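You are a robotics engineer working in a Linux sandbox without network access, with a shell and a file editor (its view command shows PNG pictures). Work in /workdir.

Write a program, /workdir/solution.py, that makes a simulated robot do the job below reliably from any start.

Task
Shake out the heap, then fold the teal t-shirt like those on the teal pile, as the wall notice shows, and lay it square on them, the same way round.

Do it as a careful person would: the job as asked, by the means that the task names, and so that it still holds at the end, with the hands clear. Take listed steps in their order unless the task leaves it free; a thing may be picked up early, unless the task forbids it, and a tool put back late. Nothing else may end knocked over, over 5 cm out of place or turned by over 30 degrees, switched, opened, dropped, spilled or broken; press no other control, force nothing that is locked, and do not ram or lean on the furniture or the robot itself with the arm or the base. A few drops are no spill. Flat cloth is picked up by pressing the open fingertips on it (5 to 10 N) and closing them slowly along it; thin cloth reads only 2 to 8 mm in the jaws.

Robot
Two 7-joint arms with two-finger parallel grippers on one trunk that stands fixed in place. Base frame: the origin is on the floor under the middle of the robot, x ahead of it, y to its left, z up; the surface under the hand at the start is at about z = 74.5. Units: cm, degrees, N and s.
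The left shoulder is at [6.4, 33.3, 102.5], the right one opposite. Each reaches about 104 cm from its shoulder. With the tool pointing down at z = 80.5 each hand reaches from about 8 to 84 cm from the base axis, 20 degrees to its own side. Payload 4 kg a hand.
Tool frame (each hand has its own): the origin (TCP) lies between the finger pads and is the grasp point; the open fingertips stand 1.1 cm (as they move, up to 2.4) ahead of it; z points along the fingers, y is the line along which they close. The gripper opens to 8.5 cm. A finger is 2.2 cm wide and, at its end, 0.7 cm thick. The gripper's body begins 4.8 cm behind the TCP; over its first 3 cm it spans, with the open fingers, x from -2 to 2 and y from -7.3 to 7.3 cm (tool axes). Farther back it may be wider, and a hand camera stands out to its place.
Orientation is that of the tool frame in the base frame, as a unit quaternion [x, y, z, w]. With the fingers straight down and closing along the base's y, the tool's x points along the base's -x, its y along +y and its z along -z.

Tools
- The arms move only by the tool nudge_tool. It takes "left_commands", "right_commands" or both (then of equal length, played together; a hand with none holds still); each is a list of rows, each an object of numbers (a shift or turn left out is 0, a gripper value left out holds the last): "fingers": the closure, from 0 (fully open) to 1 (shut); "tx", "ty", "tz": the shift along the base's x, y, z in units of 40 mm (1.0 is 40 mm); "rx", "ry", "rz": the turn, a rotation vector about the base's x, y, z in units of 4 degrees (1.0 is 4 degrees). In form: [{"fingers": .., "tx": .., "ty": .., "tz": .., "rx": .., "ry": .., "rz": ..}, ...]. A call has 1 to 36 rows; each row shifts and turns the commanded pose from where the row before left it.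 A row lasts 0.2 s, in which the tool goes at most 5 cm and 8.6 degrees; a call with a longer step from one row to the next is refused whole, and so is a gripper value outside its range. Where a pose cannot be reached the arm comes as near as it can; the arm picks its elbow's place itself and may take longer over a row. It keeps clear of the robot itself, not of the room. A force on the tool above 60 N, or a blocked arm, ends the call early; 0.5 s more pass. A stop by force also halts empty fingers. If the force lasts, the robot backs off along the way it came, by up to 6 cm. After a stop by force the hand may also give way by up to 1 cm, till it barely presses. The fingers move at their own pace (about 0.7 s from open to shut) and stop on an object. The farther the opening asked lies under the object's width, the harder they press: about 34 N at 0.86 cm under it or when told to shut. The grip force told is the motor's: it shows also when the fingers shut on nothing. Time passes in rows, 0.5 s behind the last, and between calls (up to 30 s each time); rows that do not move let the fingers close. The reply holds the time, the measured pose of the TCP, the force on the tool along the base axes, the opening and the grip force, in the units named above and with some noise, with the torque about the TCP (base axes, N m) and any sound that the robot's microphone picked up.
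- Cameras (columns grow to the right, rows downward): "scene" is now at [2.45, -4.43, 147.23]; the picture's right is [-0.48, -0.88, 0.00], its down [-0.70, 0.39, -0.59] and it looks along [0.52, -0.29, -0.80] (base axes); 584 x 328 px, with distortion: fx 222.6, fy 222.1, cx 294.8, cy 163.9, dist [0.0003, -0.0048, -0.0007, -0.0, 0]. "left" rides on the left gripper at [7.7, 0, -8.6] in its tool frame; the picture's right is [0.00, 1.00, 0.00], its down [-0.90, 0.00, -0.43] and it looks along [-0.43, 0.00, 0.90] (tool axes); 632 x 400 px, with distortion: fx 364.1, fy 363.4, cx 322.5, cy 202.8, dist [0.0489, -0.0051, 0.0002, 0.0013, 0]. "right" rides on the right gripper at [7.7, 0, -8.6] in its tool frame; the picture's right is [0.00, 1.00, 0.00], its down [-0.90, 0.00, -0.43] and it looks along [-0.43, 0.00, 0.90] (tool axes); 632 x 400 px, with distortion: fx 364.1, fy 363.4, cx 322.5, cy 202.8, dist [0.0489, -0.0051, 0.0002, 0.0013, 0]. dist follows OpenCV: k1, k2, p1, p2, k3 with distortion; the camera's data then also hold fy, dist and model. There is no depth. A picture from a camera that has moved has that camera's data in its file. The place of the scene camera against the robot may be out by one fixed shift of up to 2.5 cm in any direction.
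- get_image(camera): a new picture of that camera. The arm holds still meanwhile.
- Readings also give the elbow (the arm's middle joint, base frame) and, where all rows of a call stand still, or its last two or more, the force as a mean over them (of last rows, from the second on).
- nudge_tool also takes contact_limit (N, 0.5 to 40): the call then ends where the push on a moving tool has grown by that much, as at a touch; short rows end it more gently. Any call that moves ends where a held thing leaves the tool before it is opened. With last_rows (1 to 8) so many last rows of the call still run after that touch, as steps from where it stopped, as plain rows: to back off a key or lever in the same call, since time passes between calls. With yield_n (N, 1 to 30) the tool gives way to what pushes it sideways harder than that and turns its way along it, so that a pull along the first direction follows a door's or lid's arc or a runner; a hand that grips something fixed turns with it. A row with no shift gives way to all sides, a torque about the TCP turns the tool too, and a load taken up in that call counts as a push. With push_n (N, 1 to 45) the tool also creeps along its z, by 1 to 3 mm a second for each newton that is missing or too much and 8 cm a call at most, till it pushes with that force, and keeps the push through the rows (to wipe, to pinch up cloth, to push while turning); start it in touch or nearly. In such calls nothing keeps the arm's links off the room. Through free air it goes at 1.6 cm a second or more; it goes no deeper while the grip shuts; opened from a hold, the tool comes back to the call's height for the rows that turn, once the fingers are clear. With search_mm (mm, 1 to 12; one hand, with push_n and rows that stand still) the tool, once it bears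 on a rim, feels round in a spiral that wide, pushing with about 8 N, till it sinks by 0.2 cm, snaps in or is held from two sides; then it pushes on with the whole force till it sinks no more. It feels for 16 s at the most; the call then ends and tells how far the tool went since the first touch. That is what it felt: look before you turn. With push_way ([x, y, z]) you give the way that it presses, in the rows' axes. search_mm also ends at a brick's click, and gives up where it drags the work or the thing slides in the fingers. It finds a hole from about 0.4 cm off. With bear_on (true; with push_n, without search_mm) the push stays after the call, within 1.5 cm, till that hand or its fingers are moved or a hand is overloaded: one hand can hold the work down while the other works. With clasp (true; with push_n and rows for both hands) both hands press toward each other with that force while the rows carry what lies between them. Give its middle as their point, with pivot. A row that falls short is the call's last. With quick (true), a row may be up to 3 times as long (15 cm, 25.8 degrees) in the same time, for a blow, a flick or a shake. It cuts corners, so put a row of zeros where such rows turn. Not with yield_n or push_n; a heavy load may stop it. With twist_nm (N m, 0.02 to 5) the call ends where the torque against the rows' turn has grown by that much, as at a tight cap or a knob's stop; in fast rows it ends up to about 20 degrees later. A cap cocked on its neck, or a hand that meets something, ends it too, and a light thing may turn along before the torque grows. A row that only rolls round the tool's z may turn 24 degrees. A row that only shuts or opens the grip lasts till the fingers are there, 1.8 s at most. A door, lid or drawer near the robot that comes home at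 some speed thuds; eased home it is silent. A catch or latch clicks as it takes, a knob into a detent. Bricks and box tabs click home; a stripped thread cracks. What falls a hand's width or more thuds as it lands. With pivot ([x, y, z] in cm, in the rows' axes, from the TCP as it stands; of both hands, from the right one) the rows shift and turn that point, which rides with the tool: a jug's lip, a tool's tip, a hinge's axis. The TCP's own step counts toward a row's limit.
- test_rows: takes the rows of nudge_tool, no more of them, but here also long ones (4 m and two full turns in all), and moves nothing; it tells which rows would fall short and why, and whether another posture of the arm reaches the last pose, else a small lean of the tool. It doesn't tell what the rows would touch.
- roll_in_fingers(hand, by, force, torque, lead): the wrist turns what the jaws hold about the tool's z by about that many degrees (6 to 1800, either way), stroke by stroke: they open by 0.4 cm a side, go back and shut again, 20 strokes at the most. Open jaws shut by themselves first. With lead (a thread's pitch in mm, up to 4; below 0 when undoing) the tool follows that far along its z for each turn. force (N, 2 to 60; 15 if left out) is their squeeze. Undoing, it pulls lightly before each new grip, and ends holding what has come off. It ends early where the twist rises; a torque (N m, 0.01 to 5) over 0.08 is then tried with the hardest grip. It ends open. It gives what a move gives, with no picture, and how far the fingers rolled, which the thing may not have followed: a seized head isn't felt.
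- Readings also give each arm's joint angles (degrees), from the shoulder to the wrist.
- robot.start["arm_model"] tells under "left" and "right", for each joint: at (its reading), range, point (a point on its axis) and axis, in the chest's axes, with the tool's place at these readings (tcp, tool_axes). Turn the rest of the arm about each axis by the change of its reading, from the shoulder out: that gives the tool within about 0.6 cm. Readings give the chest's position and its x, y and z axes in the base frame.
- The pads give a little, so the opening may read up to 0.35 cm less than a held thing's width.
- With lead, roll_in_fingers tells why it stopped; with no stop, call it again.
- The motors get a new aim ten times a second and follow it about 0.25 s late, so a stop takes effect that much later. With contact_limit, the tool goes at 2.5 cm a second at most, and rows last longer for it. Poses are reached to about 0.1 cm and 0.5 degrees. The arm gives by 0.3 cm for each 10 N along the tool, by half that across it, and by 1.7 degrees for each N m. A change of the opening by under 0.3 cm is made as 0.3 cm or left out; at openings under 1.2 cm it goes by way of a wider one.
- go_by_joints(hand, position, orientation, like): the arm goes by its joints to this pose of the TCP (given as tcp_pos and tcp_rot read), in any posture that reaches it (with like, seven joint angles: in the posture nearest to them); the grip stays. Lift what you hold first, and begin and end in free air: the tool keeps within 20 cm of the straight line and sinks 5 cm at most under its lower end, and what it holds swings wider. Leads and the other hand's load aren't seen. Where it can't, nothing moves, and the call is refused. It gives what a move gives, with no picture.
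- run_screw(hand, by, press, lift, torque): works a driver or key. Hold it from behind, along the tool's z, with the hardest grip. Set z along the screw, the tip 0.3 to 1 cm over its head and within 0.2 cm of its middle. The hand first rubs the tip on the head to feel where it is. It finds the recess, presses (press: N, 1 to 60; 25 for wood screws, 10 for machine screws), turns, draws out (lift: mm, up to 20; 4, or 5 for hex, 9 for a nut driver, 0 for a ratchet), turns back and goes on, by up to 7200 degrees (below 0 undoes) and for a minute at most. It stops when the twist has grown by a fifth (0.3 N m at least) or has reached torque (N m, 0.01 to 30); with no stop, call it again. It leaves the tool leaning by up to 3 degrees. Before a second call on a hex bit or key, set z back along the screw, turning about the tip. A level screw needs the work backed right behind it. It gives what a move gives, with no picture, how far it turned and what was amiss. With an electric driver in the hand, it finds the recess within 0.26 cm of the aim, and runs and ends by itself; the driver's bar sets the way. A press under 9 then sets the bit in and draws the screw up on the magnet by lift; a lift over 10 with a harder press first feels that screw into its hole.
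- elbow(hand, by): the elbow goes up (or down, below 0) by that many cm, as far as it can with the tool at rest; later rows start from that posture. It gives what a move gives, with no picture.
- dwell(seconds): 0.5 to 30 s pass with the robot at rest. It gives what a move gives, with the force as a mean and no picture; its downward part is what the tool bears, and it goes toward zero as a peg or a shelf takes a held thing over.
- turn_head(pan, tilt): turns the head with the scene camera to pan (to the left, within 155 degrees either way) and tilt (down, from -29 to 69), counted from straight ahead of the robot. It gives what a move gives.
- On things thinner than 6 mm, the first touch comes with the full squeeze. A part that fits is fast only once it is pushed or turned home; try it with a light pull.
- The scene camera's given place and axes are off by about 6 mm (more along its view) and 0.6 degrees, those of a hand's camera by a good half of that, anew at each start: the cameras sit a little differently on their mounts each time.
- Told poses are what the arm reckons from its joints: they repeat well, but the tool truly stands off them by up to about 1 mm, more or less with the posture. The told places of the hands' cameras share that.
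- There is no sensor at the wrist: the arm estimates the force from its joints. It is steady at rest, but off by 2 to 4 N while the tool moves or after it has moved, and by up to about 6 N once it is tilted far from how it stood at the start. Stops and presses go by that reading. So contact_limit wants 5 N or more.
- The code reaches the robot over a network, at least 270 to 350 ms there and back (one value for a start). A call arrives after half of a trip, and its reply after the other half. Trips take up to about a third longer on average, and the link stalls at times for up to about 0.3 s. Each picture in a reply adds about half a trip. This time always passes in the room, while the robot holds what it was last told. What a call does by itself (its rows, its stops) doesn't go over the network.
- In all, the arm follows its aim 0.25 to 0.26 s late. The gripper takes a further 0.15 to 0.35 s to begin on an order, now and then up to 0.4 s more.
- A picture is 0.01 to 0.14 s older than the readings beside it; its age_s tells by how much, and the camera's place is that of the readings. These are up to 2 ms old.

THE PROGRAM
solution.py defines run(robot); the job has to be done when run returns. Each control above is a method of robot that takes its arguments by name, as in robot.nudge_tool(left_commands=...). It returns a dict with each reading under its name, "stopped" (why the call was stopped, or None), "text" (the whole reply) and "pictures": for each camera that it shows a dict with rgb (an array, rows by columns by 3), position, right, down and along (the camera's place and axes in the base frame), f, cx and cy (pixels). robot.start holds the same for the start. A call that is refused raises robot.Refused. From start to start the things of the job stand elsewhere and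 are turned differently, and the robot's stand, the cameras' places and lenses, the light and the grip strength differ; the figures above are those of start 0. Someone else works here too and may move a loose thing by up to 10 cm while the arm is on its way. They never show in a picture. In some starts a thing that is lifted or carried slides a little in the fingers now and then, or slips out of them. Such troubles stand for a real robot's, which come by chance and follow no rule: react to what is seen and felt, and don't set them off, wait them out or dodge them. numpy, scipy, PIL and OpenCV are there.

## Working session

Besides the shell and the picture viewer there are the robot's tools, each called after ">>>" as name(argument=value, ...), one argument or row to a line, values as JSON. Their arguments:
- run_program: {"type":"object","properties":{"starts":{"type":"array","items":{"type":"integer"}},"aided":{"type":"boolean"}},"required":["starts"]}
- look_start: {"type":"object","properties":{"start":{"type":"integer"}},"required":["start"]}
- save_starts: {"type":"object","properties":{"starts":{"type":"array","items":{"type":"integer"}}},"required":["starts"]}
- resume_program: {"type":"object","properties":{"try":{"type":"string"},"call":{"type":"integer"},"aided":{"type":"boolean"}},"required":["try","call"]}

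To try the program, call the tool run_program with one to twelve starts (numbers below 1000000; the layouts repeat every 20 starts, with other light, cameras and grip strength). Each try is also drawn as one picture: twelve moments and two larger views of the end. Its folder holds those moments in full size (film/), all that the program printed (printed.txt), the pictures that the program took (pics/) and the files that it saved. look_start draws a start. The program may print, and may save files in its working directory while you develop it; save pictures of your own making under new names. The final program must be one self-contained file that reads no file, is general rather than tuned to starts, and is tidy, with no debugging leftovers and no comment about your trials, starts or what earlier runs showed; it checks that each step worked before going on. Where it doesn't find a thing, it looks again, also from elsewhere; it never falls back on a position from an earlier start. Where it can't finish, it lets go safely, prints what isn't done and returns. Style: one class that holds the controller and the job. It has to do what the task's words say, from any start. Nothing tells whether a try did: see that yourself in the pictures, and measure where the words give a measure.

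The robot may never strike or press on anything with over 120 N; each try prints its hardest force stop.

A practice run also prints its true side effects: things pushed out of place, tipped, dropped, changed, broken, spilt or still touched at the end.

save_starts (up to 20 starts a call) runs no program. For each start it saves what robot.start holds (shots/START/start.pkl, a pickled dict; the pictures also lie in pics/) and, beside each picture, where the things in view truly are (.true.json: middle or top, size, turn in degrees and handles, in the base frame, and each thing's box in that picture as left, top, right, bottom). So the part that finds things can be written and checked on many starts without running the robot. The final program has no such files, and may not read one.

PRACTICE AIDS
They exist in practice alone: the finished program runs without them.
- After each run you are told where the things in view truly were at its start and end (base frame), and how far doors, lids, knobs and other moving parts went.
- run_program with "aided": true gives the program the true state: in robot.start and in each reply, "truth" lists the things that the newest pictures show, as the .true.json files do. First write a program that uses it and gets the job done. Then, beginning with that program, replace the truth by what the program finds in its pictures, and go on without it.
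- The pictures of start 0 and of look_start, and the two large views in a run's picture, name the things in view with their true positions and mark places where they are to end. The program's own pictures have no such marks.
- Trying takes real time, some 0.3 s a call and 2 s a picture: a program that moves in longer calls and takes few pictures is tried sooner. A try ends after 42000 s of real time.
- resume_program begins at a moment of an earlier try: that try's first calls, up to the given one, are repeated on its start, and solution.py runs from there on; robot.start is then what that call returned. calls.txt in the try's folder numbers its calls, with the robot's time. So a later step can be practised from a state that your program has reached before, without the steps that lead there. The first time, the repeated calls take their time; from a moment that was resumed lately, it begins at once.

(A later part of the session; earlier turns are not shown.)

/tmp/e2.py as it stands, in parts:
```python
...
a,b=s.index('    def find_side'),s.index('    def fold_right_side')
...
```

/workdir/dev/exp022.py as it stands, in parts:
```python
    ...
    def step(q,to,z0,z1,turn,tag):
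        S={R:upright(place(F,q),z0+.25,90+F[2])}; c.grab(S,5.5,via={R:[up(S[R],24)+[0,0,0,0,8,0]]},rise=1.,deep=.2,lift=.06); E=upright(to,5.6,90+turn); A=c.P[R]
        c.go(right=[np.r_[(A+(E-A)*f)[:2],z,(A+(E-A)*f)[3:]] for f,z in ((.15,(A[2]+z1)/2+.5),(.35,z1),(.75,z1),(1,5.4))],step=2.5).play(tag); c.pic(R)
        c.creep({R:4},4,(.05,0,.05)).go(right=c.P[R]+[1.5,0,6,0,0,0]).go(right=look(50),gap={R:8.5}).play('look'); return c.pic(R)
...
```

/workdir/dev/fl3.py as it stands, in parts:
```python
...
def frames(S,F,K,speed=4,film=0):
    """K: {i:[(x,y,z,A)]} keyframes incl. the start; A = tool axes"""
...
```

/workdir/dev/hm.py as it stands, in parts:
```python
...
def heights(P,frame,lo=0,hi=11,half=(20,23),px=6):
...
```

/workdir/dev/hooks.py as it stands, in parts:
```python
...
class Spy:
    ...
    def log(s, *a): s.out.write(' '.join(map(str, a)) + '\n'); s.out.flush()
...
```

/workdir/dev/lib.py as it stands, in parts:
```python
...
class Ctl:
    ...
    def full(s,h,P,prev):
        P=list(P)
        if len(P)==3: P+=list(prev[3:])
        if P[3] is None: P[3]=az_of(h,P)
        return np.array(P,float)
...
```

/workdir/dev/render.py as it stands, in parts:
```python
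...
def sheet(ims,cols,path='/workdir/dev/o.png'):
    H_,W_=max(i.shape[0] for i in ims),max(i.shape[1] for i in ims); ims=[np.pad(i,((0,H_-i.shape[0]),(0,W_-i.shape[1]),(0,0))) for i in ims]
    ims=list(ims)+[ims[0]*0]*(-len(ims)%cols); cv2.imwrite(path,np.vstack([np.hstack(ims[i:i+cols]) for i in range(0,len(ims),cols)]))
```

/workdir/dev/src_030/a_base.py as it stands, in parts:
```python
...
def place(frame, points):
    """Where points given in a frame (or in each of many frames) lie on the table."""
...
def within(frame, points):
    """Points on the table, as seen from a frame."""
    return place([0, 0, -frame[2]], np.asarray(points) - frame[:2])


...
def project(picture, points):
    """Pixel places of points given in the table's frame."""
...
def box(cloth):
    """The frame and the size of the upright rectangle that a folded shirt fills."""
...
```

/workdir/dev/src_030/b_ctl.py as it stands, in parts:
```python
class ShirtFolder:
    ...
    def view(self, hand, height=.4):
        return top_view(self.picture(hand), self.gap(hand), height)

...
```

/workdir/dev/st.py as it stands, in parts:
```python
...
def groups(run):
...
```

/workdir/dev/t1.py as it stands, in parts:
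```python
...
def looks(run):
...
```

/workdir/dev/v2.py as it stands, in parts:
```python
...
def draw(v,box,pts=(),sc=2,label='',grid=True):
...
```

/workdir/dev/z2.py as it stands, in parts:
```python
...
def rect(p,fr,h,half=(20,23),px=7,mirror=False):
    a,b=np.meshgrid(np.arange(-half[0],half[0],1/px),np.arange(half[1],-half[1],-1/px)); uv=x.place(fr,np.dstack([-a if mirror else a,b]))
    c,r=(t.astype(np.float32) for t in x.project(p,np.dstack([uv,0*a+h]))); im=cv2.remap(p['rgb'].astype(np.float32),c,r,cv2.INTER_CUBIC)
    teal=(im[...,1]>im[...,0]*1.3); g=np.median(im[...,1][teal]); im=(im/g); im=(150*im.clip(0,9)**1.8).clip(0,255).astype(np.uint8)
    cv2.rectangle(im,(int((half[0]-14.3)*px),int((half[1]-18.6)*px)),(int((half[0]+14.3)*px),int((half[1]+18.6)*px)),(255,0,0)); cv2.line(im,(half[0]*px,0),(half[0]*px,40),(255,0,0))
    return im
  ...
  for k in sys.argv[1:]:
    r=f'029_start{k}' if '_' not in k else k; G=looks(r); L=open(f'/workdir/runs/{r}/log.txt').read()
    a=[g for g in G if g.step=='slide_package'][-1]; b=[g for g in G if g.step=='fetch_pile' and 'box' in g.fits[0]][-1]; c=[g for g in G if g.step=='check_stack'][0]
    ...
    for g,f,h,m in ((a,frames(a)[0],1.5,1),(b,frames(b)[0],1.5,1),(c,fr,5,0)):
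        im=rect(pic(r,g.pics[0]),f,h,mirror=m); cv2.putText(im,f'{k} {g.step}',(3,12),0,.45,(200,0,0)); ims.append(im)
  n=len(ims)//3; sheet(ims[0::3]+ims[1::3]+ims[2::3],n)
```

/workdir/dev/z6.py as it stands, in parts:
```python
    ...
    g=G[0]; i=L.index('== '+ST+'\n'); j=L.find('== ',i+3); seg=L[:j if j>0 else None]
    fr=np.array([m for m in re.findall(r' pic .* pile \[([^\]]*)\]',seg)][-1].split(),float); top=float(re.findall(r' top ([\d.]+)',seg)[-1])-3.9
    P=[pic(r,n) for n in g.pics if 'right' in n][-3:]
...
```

View /workdir/dev/o.png

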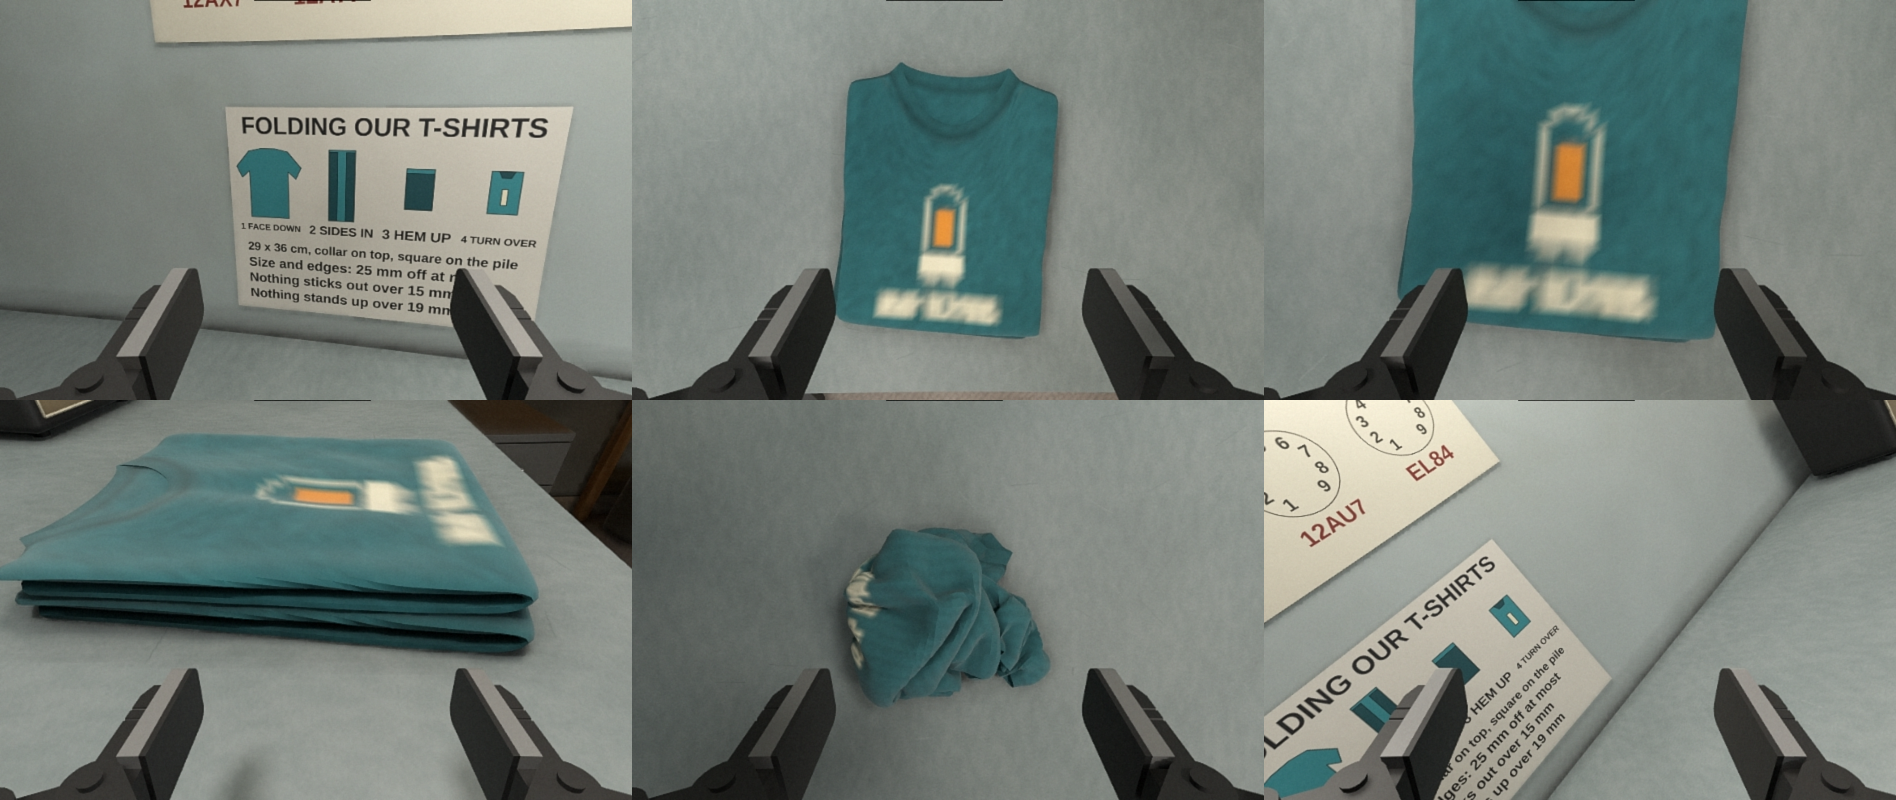

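```bash
cd /workdir/dev; python3 - <<'EOF'
import re
for k in range(52,64):
    L=open(f'/workdir/runs/030_start{k}/log.txt').read(); o=f'{k}'; step=''; last=None; seen=False
    for l in L.split('\n'):
        if l.startswith('== '): step=l.split()[1]
        m=re.search(r' top ([\d.]+)',l)
        if m and step in('find_strip','slide_package','fetch_pile','turn_over','landed','squaring','squared','patted','return_pile'):
            t=float(m.group(1))-(3.9 if step in('landed','squaring','squared','patted','return_pile') else 0)
            if (step,round(t,1))!=last: o+=f' {step[:7]} {t:.1f}'
            last=(step,round(t,1))
        if 'forced' in l: break
    print(o)
EOF
for k in 52 57 59; do sed -n '/== squaring/,/== return_pile/p' ../runs/030_start$k/log.txt | grep -v " pic " | sed 's/ q[-0-9,]*//g' | cut -c1-170; done
```

```text
52 find_st 4.1 slide_p 4.7 fetch_p 4.4 turn_ov 5.4 landed 4.4 squarin 4.4 squared 4.5 patted 4.0 return_ 4.0
53 find_st 3.5 slide_p 4.4 fetch_p 4.2 turn_ov 4.2 landed 4.0 squarin 4.0 squarin 3.8 squared 3.9 patted 3.9 return_ 3.9
54 find_st 3.9 slide_p 4.5 fetch_p 3.7 turn_ov 5.5 turn_ov 5.6 landed 5.1 squarin 5.1 squared 5.1 patted 4.2
55 find_st 3.8 slide_p 4.5 fetch_p 4.0 turn_ov 6.7 landed 4.7 squarin 4.7 squared 4.7 patted 4.5 return_ 4.5
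56 find_st 3.6 slide_p 6.8 fetch_p 6.8 fetch_p 6.4 turn_ov 6.4
57 find_st 3.5 slide_p 4.9 fetch_p 4.4 turn_ov 4.6 landed 4.2 squarin 4.2 squarin 4.1 squared 4.1 patted 4.1
58 find_st 4.7 slide_p 4.4 fetch_p 4.4 turn_ov 6.7 landed 3.7 squarin 3.7 squared 3.7 patted 3.7 return_ 3.7 return_ 3.6
59 find_st 3.5 slide_p 4.1 fetch_p 4.1 turn_ov 5.3 turn_ov 5.4 landed 3.8 squarin 3.8 squarin 3.9 squared 4.0 patted 3.6 return_ 3.5
60 find_st 3.7 slide_p 5.2 fetch_p 4.6 turn_ov 4.3 landed 4.2 squarin 4.2 squarin 3.9 squared 3.9 patted 3.9
61
62 find_st 3.9 slide_p 4.5 fetch_p 4.2 turn_ov 6.5 landed 3.6 squarin 3.6 squarin 3.7 squared 3.7 patted 3.7 return_ 3.7
63 find_st 3.9 slide_p 5.0 fetch_p 5.0 turn_ov 6.6 landed 4.4 squarin 4.4 squared 4.3 patted 4.2
== squaring
#123[351.1|8249] look<view_pile(4) R[ 9.2 67.3 51.1] F[-1  0 -2] g8.51
   fit square_up [ 9.1 74.1  9.3] 0.54
#125[355.6|8294] slide<square_up(15) L[13.4 62.8  5.3] F[-1  0  0] g1.87 R[ 6.2 81.2  5.1] F[0 1 3] g1.96
#126[360.2|8382] look<view_pile(18) L[-28.1  38.   16. ] F[ 0  0 -2] g1.87 R[ 9.2 67.2 50.9] F[-1  0 -1] g8.47
   fit square_up [ 9.1 74.1  9.2] 0.57
#128[364.7|8429] slide<square_up(15) L[13.6 62.8  5.3] F[-1  0  0] g1.87 R[ 6.1 81.2  5.1] F[-1 -1  4] g2.00
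#129[365.7|8491] bear<slide(1) L[13.6 62.8  5.1] F[-2  0  1] g1.87
== check_stack
== squared
#130[370.6|8599] look<view_pile(18) L[-28.   37.9  16. ] F[ 0  0 -1] g1.87 R[ 9.2 67.2 50.9] F[-1  1 -2] g8.51
#133[373.5|8610] check_stack<attempt(4) R[19.2 67.3 39. ] F[-2  3  0] g8.51
#135[376.7|8621] check_stack<attempt(5) R[-0.7 67.3 39. ] F[ 0  2 -2] g8.51
   relief med 1.9 p99 3.7 cover 1.00 over 1.3 pile [ 9.2 73.3 10.7]
   PASS
== pat [ 11.1 -10.3]
#137[381.5|8677] attempt(15) R[21.9 65.4  4.8] F[-2  1  7] g3.08
== patted
#138[384.9|8738] look<view_pile(13) R[ 9.2 67.1 50.7] F[-2  2 -1] g8.51
#141[387.9|8751] check_stack<attempt(4) R[19.2 67.3 39.1] F[-1  1  1] g8.51
#143[390.3|8759] check_stack<attempt(5) R[-1.  67.3 39. ] F[0 1 0] g8.51
   relief med 1.7 p99 3.4 cover 1.00 over 1.2 pile [ 9.2 73.3 10.7]
   PASS
== return_pile
== squaring
#88[253.8|6663] look<view_pile(4) R[ 8.1 68.5 50.9] F[ 1 -1  2] g8.52
   fit square_up [ 7.  74.5 14.1] 0.63
#90[259.2|6770] slide<square_up(15) L[12.5 63.2  5.4] F[-2  0  2] g1.92 R[11.3 82.9  5.5] F[ 1 -1  8] g2.04
#91[263.8|6890] look<view_pile(18) L[-28.   37.9  16.1] F[1 1 3] g1.92 R[ 8.2 68.3 50.6] F[ 0  0 -1] g8.48
   fit square_up [ 7.6 74.6 13.4] 0.71
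#93[268.3|6947] slide<square_up(15) L[13.2 63.2  5.3] F[-3 -1  2] g1.92 R[ 9.7 82.3  5.4] F[ 1 -1  8] g2.04
== check_stack
== squared
#94[272.8|7062] look<view_pile(18) L[-27.9  38.   16. ] F[ 0 -1  3] g1.92 R[ 8.2 68.4 50.6] F[1 1 1] g8.52
#97[276.4|7072] check_stack<attempt(4) R[18.1 68.5 39. ] F[ 1 -1  0] g8.52
#99[279.0|7080] check_stack<attempt(5) R[-1.9 68.5 39. ] F[1 0 1] g8.52
   relief med 2.6 p99 4.4 cover 1.00 over 0.7 pile [ 8.2 74.4 14.3]
   PASS
== pat [ 6.7 -3.9]
#101[283.6|7160] attempt(15) R[15.6 72.4  5. ] F[ 0 -1 12] g3.08
== patted
#102[287.1|7266] look<view_pile(13) R[ 8.2 68.3 50.5] F[ 0 -1 -1] g8.52
#104[290.2] joints right like[-43.   1. -18.  67.  18.  90. -20.][-54.   2. -29.  67.   7.  90. -19.] None
#106[292.4|7285] check_stack<attempt(4) R[18.3 68.4 38.9] F[0 0 0] g8.52
#108[295.5|7296] check_stack<attempt(5) R[-1.8 68.5 39.1] F[1 0 0] g8.52
   relief med 2.5 p99 4.0 cover 1.00 over 0.7 pile [ 8.2 74.4 14.3]
   PASS
== lay_aside
== let_go
#110[300.2|7313] let_go<attempt(7) L[-28.  38.  16.] F[-1  0  2] g4.52 R[-1.9 68.4 39.3] F[ 2 -1  0] g8.52
A step went wrong (check stack: forced).
== clear_pile
#111[301.7|7318] look<clear_pile(3) R[ 0.2 68.5 50.9] F[ 0  1 -1] g8.52
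   grips [('r', [13.9, 88.3], [0.0, -0.0, 14.0])]
#113[306.0|7389] pinch<clear_pile(14) R[13.9 88.3  4.2] F[ 1  0 10] g6.12
#114[308.6|7637] pinch<clear_pile(9) R[14.2 88.5  5.5] F[ 0  0 -1] g0.44
== lay_aside
== let_go
#115[311.0|7794] let_go<lay_aside(7) L[-28.  38.  16.] F[-2 -1  2] g4.52
#116[318.8|8174] lay_aside<clear_pile(35) R[-32.   62.    6.1] F[ 0 -1  1] g0.40
== let_go
#117[321.3|8257] let_go<clear_pile(8) L[-28.  38.  16.] F[ 0 -1  1] g4.52 R[-32.   61.9  12. ] F[0 1 0] g4.52
#118[325.3|8285] look<view_pile(12) R[ 8.  68.6 50.9] F[ 1 -2 -1] g8.52
   fit find_pile [ 8.5 74.5 14. ] 0.83
== return_pile
== squaring
#90[247.1|7237] look<view_pile(4) R[ 7.6 67.3 51. ] F[-1  2 -1] g8.53
   fit square_up [ 6.9 74.  10.2] 0.27
#92[252.2|7348] slide<square_up(15) L[11.4 62.7  5.3] F[0 0 1] g1.89 R[ 8.1 81.6  5.1] F[-1 -1  5] g2.05
#93[256.7|7504] look<view_pile(18) L[-27.9  38.   16. ] F[1 0 0] g1.89 R[ 7.5 67.2 50.9] F[ 2  3 -1] g8.53
   fit square_up [ 7.  73.9 10.3] 0.29
#95[261.0|7563] slide<square_up(14) L[11.7 62.5  5.2] F[0 0 2] g1.89 R[ 7.5 81.4  5.1] F[-2  2  2] g2.00
== check_stack
== squared
#96[265.5|7708] look<view_pile(18) L[-27.9  38.   16. ] F[1 0 0] g1.89 R[ 7.5 67.2 50.9] F[ 2  3 -1] g8.53
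#98[267.7] joints right like[-41.   0. -18.  67.  18.  91. -20.][-63.   2. -40.  67.   7.  91. -20.] None
#100[269.9|7726] check_stack<attempt(4) R[17.6 67.2 39. ] F[0 1 1] g8.53
#102[273.0|7737] check_stack<attempt(5) R[-2.4 67.3 39. ] F[ 1  2 -1] g8.53
   relief med 1.9 p99 3.5 cover 0.95 over 1.4 pile [ 7.5 73.3 12.7]
   PASS
== pat [ 6.1 -6.5]
#104[277.6|7800] attempt(15) R[15.  68.4  4.8] F[1 0 7] g3.05
== patted
#105[281.0|7888] look<view_pile(13) R[ 7.5 67.2 50.7] F[ 0  1 -2] g8.53
#107[284.0] joints right like[-41.  -0. -18.  67.  18.  91. -20.][-64.   1. -41.  67.   7.  91. -20.] None
#109[286.1|7906] check_stack<attempt(4) R[17.6 67.2 39. ] F[0 1 0] g8.53
#111[289.3|7915] check_stack<attempt(5) R[-2.5 67.3 39. ] F[0 2 0] g8.53
   relief med 1.9 p99 2.9 cover 0.98 over 1.4 pile [ 7.5 73.3 12.7]
   PASS
== return_pile
```

```bash
cd /workdir/dev; python3 z6.py patted 52 54 57 58 59; cp o.png o1.png
```

```text
(no output)
```

View /workdir/dev/o1.png

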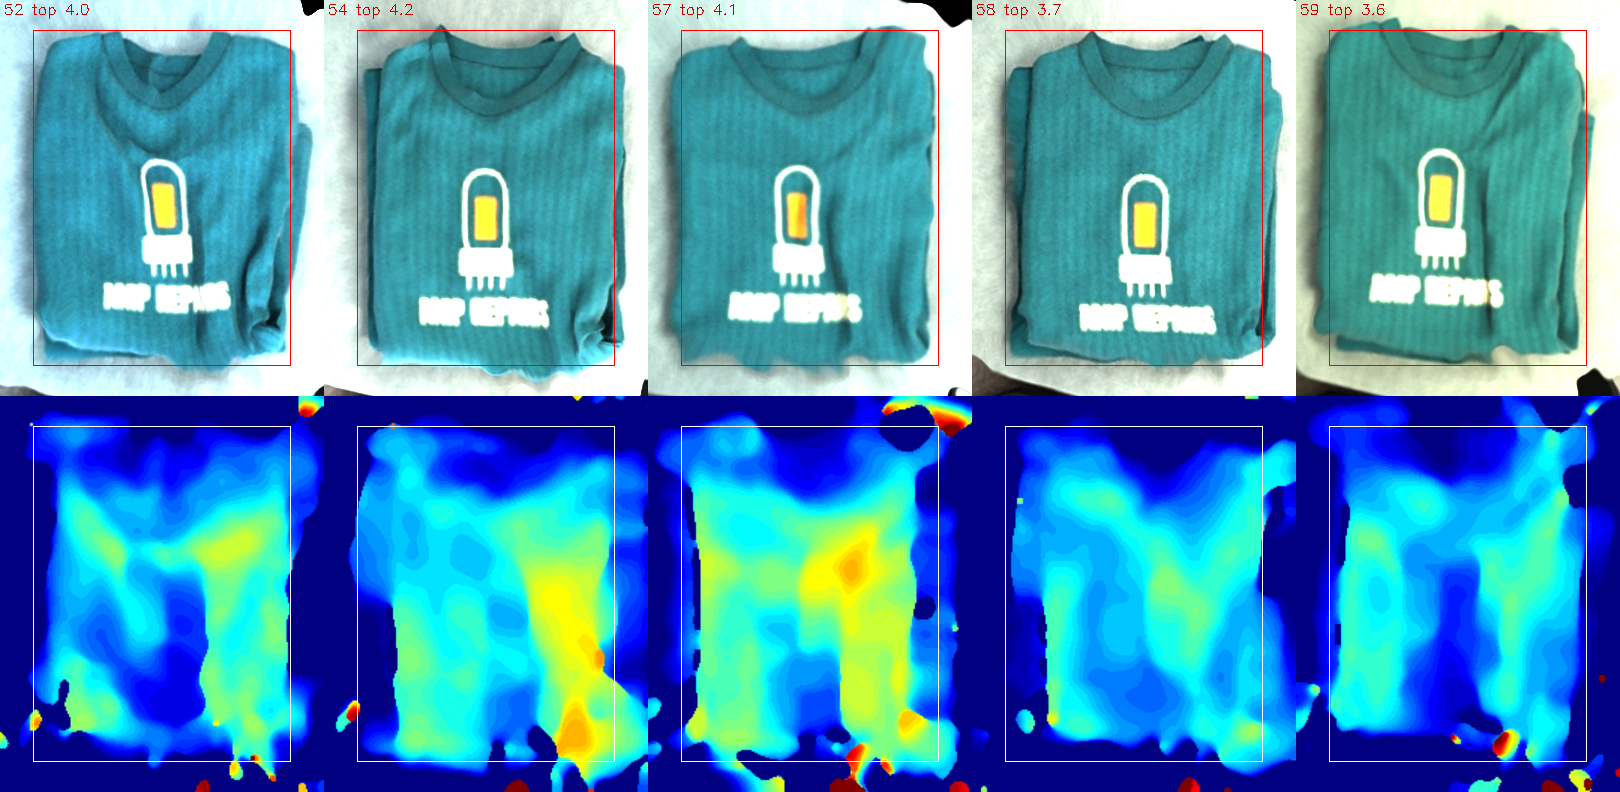

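```bash
cd /workdir/dev; cat > z7.py <<'EOF'
"""z7.py runs: strip, package (mirrored), slid package (mirrored), landing"""
from z2 import *
ims=[]
for k in sys.argv[1:]:
    r=f'030_start{k}' if '_' not in k else k; G=looks(r); L=open(f'/workdir/runs/{r}/log.txt').read()
    a=[g for g in G if g.step=='slide_package'][0]; b=[g for g in G if g.step=='fetch_pile' and 'box' in g.fits[0]][0]; c=[g for g in G if g.step=='landed'][0]
    i=L.index('== landed'); fr=np.array(re.findall(r' pic .* pile \[([^\]]*)\]',L[:L.index('== squaring')])[-1].split(),float)
    gaps=re.findall(r' g([\d.]+)',[l for l in L[:i].split('\n') if 'pinch<turn_over' in l][-1])
    print(k,frames(a)[0],a.fits[0].split(']')[1],frames(b)[0],b.fits[0].split(']')[1],'gaps',gaps,'pile',x.within(frames(b)[0],fr[:2]),round(fr[2]-frames(b)[0][2],1))
    for g,f,h,m in ((a,frames(a)[0],1.5,1),(b,frames(b)[0],1.5,1),(c,fr,5.3,0)):
        im=rect(pic(r,g.pics[0]),f,h,half=(18,21),px=8,mirror=m); cv2.putText(im,f'{k} {g.step}',(3,12),0,.45,(200,0,0)); ims.append(im)
n=len(ims)//3; sheet(ims[0::3]+ims[1::3]+ims[2::3],n)
EOF
python3 z7.py 52 53 57 60 54; cp o.png o1.png; python3 z7.py 55 58 59 62 63; cp o.png o2.png
```

```text
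52 [-12.   66.4  -5. ]  [28.24, 36.57 [-22.1  71.6   6. ]  [27.86, 36.76 gaps ['0.73', '0.73'] pile [31. -2.] 6.0
53 [-11.7  66.7  -6. ]  [26.76, 35.91 [-22.1  71.9   6.5]  [26.33, 35.97 gaps ['0.77', '0.58'] pile [30.1 -2.4] 7.5
57 [-12.2  66.7  -2. ]  [28.49, 36.47 [-22.4  71.9   8.5]  [28.21, 36.71 gaps ['0.56', '0.48'] pile [31.  -2.3] 6.5
60 [-14.1  65.1  -4.5]  [27.92, 37.66 [-22.4  71.6   3. ]  [27.81, 37.61 gaps ['0.64', '0.56'] pile [30.8 -2.1] 7.0
54 [-13.6  66.6  -6.5]  [27.41, 37.47 [-22.   71.7   6.5]  [27.32, 37.59 gaps ['0.80', '0.80'] pile [30.6 -2.2] 7.5
55 [-12.7  66.8  -9.5]  [27.53, 37.17 [-22.5  71.5   7. ]  [26.93, 37.71 gaps ['0.93', '0.96'] pile [30.2 -1.4] 7.0
58 [-10.8  67.7  -6.5]  [27.46, 35.66 [-22.   71.9   6.5]  [27.23, 35.71 gaps ['0.84', '1.08'] pile [29.2 -3.1] 9.5
59 [-12.4  64.7  -5. ]  [27.47, 36.04 [-22.   72.    6.5]  [27.18, 36.44 gaps ['0.68', '0.84'] pile [30.5 -2.9] 7.5
62 [-11.5  65.4  -4. ]  [28.3, 36.22 [-22.   71.8   6.5]  [27.92, 36.6 gaps ['0.82', '0.99'] pile [30.8 -2. ] 6.5
63 [-11.9  66.3  -7. ]  [27.99, 35.5 [-22.1  71.7   6.5]  [27.42, 35.75 gaps ['0.75', '0.93'] pile [30.5 -2.4] 7.5
```

View /workdir/dev/o1.png

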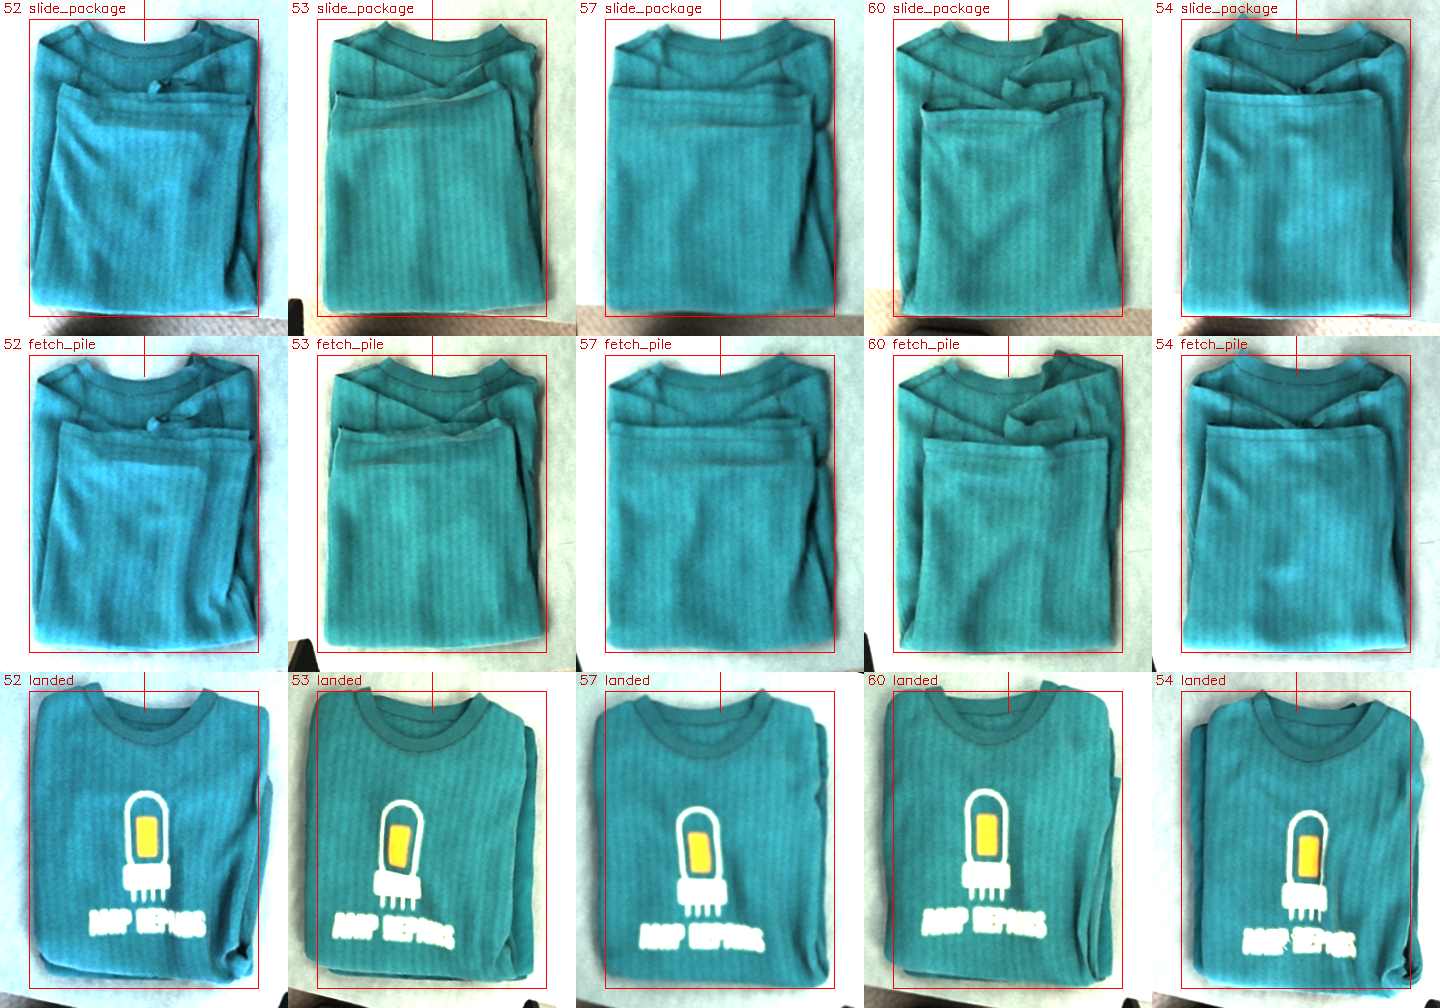

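View /workdir/dev/o2.png

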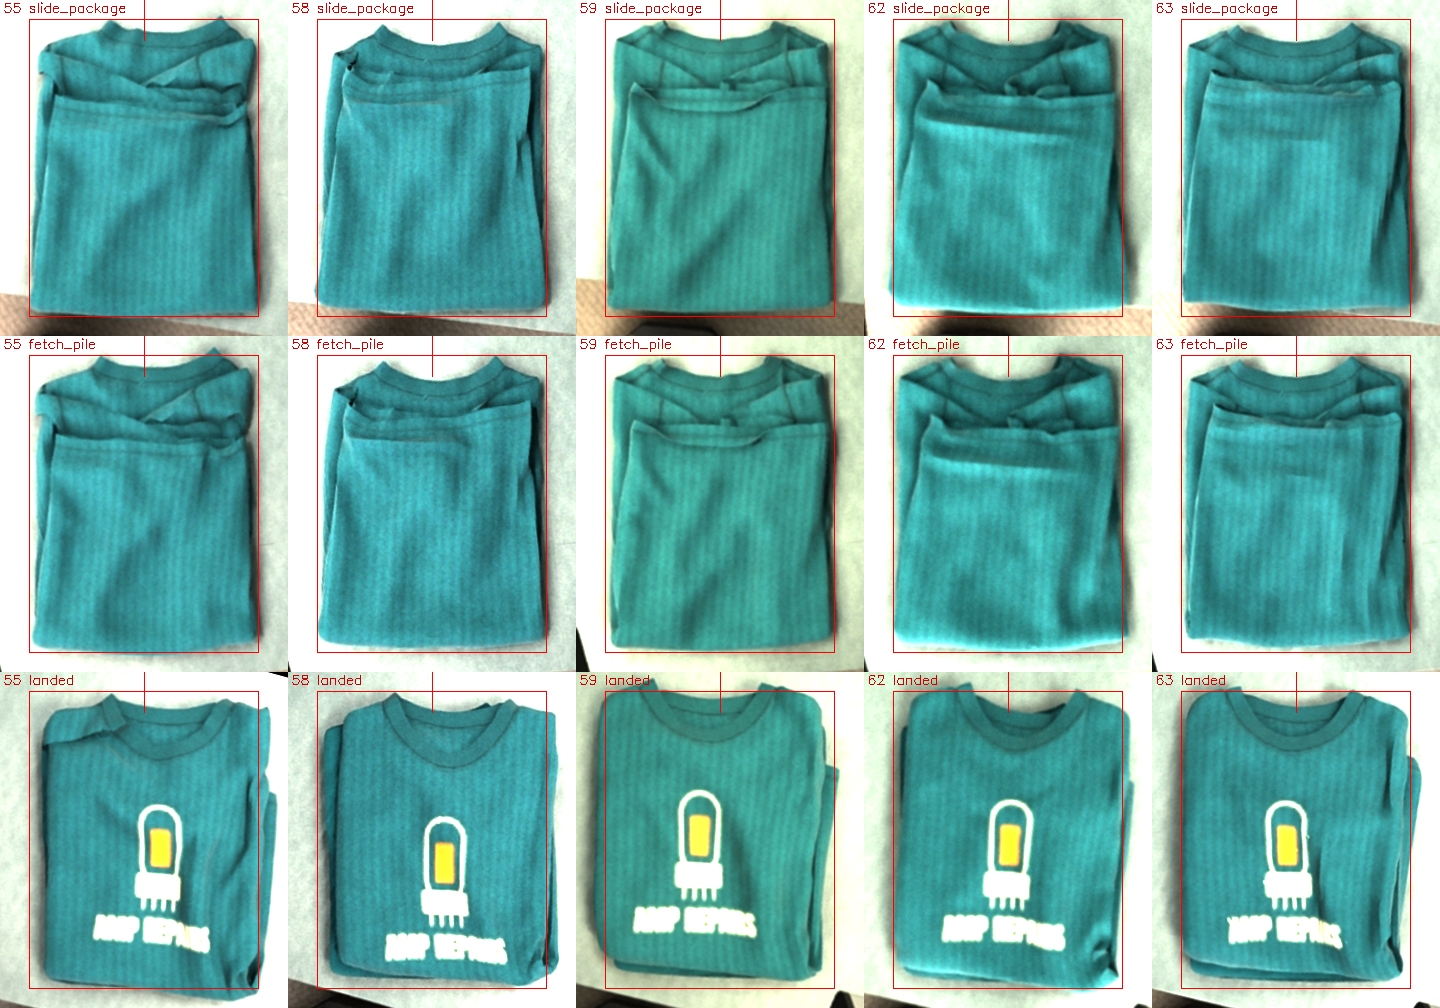

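```bash
cd /workdir/dev; SC=1.05 C=5 python3 t1.py find_side 030_start52 030_start54 030_start56
```

```text
15
```

View /workdir/dev/o.png

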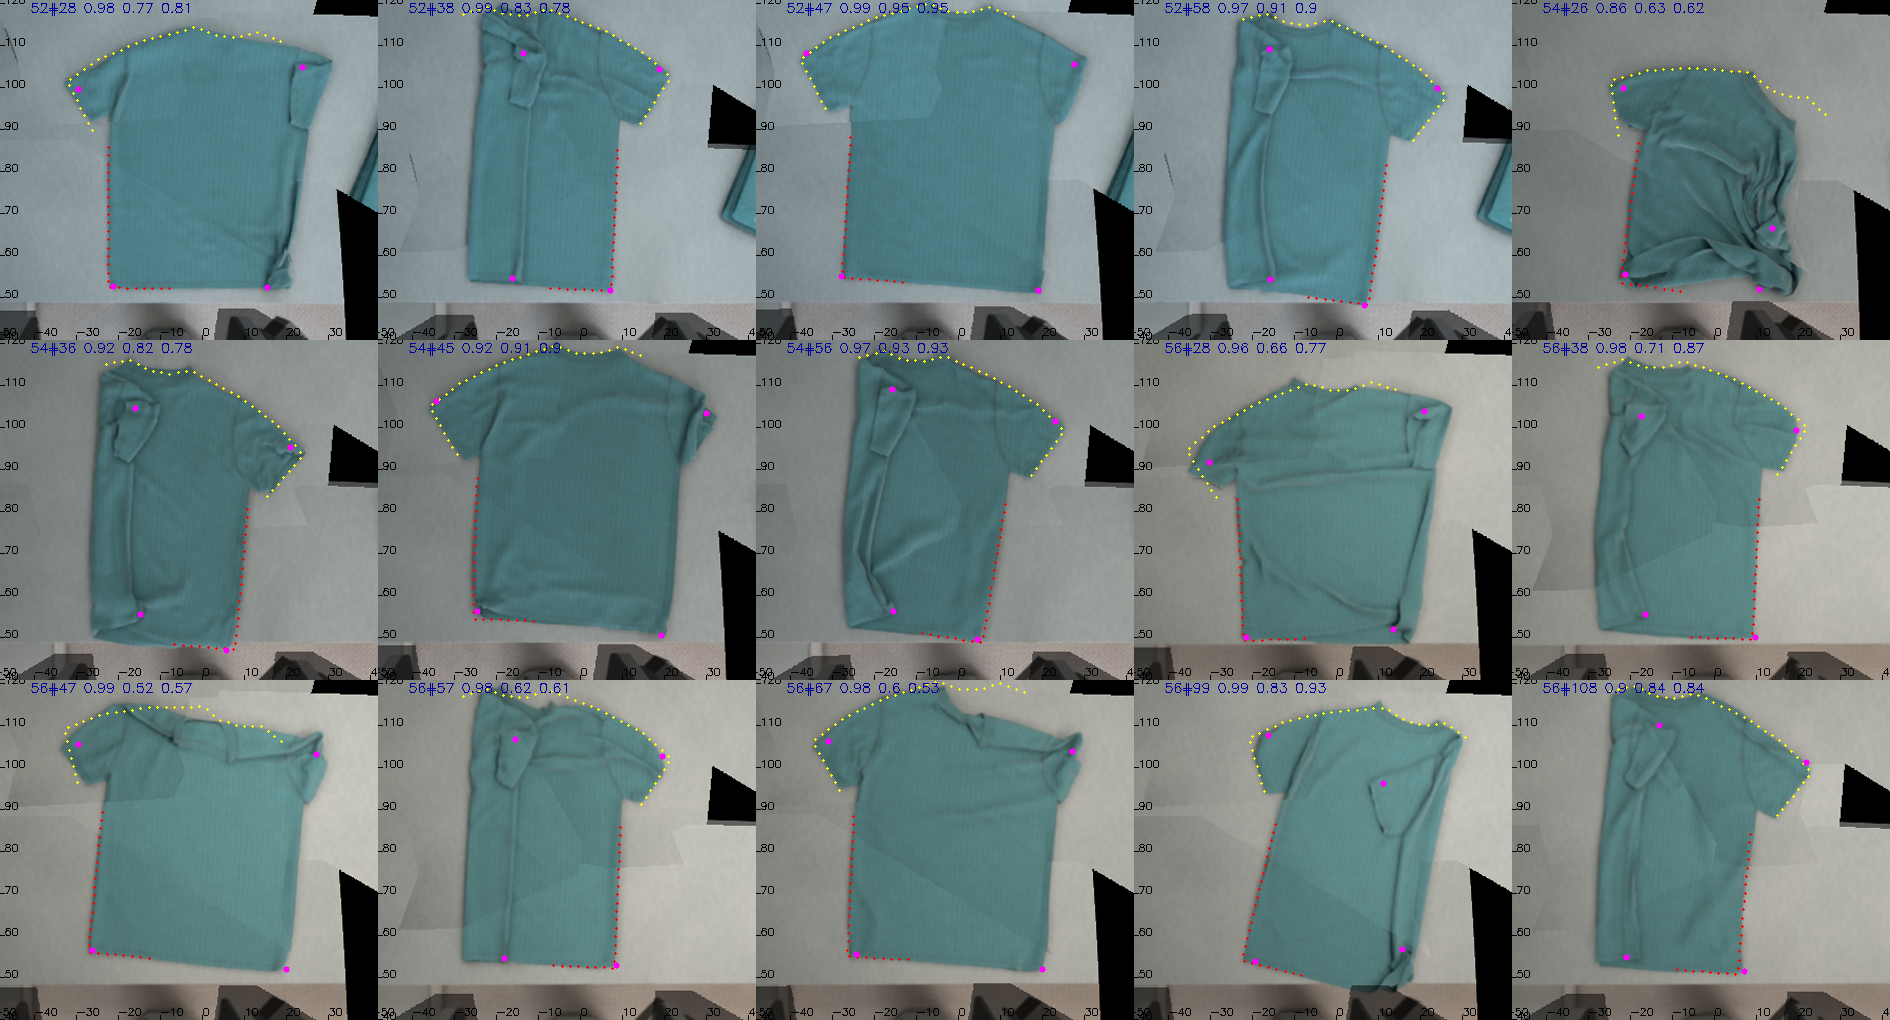

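```bash
cd /workdir/dev; cat > t4.py <<'EOF'
"""t4.py run:fromcall ...: every look from a call on, with truth corners (1,2 hem; 3,4 sleeves) and grips"""
from t1 import *
ims=[]
for a in sys.argv[1:]:
    r,c0,*c1=a.split(':'); r=r if '_' in r else f'030_start{r}'
    for g in looks(r):
        if int(c0)<=g.call<=(int(c1[0]) if c1 else 999) and g.step not in ('return_pile','landed','squared','patted','squaring','fetch_pile') and not (g.fits and 'find_pile' in g.fits[0]):
            pts=[]
            sc=float(os.environ.get('SC',.9)); box=(-55,50,38,121)
            im=draw(view(g,.8),box,pts,sc=sc,label=f"{r[9:]}#{g.call} {g.step[:12]} "+' '.join(f.split()[-1] for f in g.fits[:3])); im=np.ascontiguousarray(im)
            def px(q): return int((q[0]-box[0])*4*sc),int((box[3]-q[1])*4*sc)
            if g.truth is not None:
                for i,q in enumerate(g.truth): cv2.putText(im,'hHsS'[i],px(q),0,.5,(255,0,255),2)
            for q in g.grips: cv2.circle(im,px(q),5,(255,255,0),2)
            ims.append(im)
sheet(ims[:20],int(os.environ.get('C',5))); print(len(ims))
EOF
python3 t4.py 57:111 60:105 63:110
```

```text
18
```

View /workdir/dev/o.png

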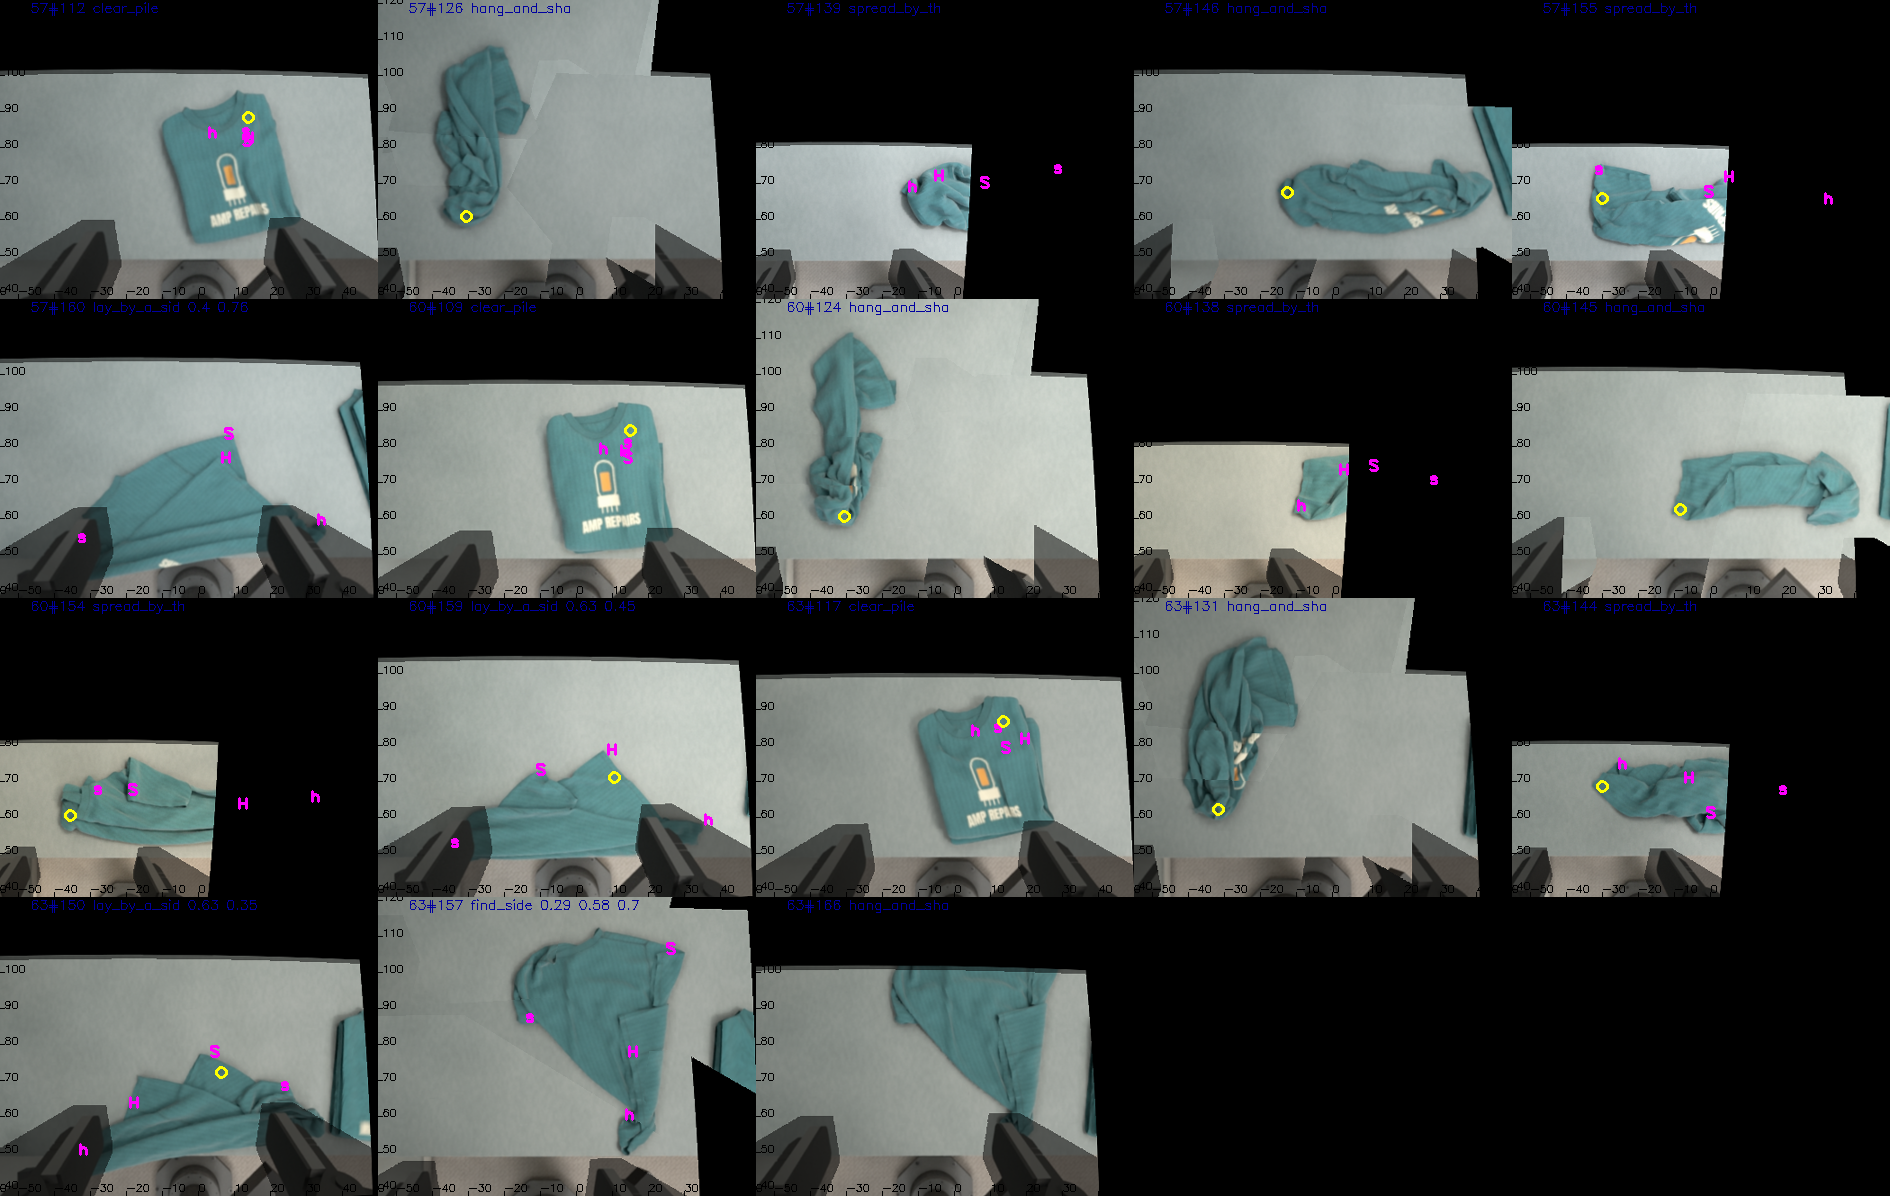

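```bash
cd /workdir/dev; cat > z8.py <<'EOF'
"""z8.py STEP runs: raw zoom of the stack from the right and cross-sections"""
from hm import *
ST=sys.argv[1]; ims=[]; pl=[]
for k in sys.argv[2:]:
    r=k if '_' in k else f'030_start{k}'; L=open(f'/workdir/runs/{r}/log.txt').read()
    g=[g for g in groups(r) if g.step==ST][0]; i=L.index('== '+ST+'\n'); j=L.find('== ',i+3); seg=L[:j if j>0 else None]
    fr=np.array(re.findall(r' pic .* pile \[([^\]]*)\]',seg)[-1].split(),float); P=[pic(r,n) for n in g.pics if 'right' in n][-3:]
    p=P[1]; c,w=x.project(p,np.r_[x.place(fr,[3,0]),5.]); c=int(np.clip(c,130,632-130)); w=int(np.clip(w,165,400-165))
    im=p['rgb'][w-165:w+165,c-130:c+130].astype(np.float32); teal=im[...,1]>im[...,0]*1.3
    im=(150*(im/np.median(im[...,1][teal]))**1.8).clip(0,255).astype(np.uint8); im=cv2.resize(im,None,fx=1.45,fy=1.45,interpolation=cv2.INTER_CUBIC); cv2.putText(im,k,(3,14),0,.5,(200,0,0)); ims.append(im)
    H,_,q=heights(P,fr,half=(18,22),px=6); b=np.full(im.shape,255,np.uint8); s=im.shape[1]/36
    for n,y in enumerate((12,6,0,-6,-12)):
        base=85+n*92; h=H[int((22-y)*6)]-3.9; cv2.line(b,(int(3.7*s),base),(int(32.3*s),base),(0,0,0))
        for z in (1,2,3,4): cv2.line(b,(0,int(base-z*s*1.5)),(999,int(base-z*s*1.5)),(225,225,225))
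        cv2.polylines(b,[np.c_[np.arange(len(h))/6*s,base-h.clip(-.5,6)*s*1.5].astype(np.int32)],False,(200,0,0),1); cv2.putText(b,f'y{y}',(2,base-60),0,.4,(0,0,0))
    pl.append(b)
sheet(ims+pl,len(ims))
EOF
python3 z8.py landed 52 59 63 57 53
```

```text
(no output)
```

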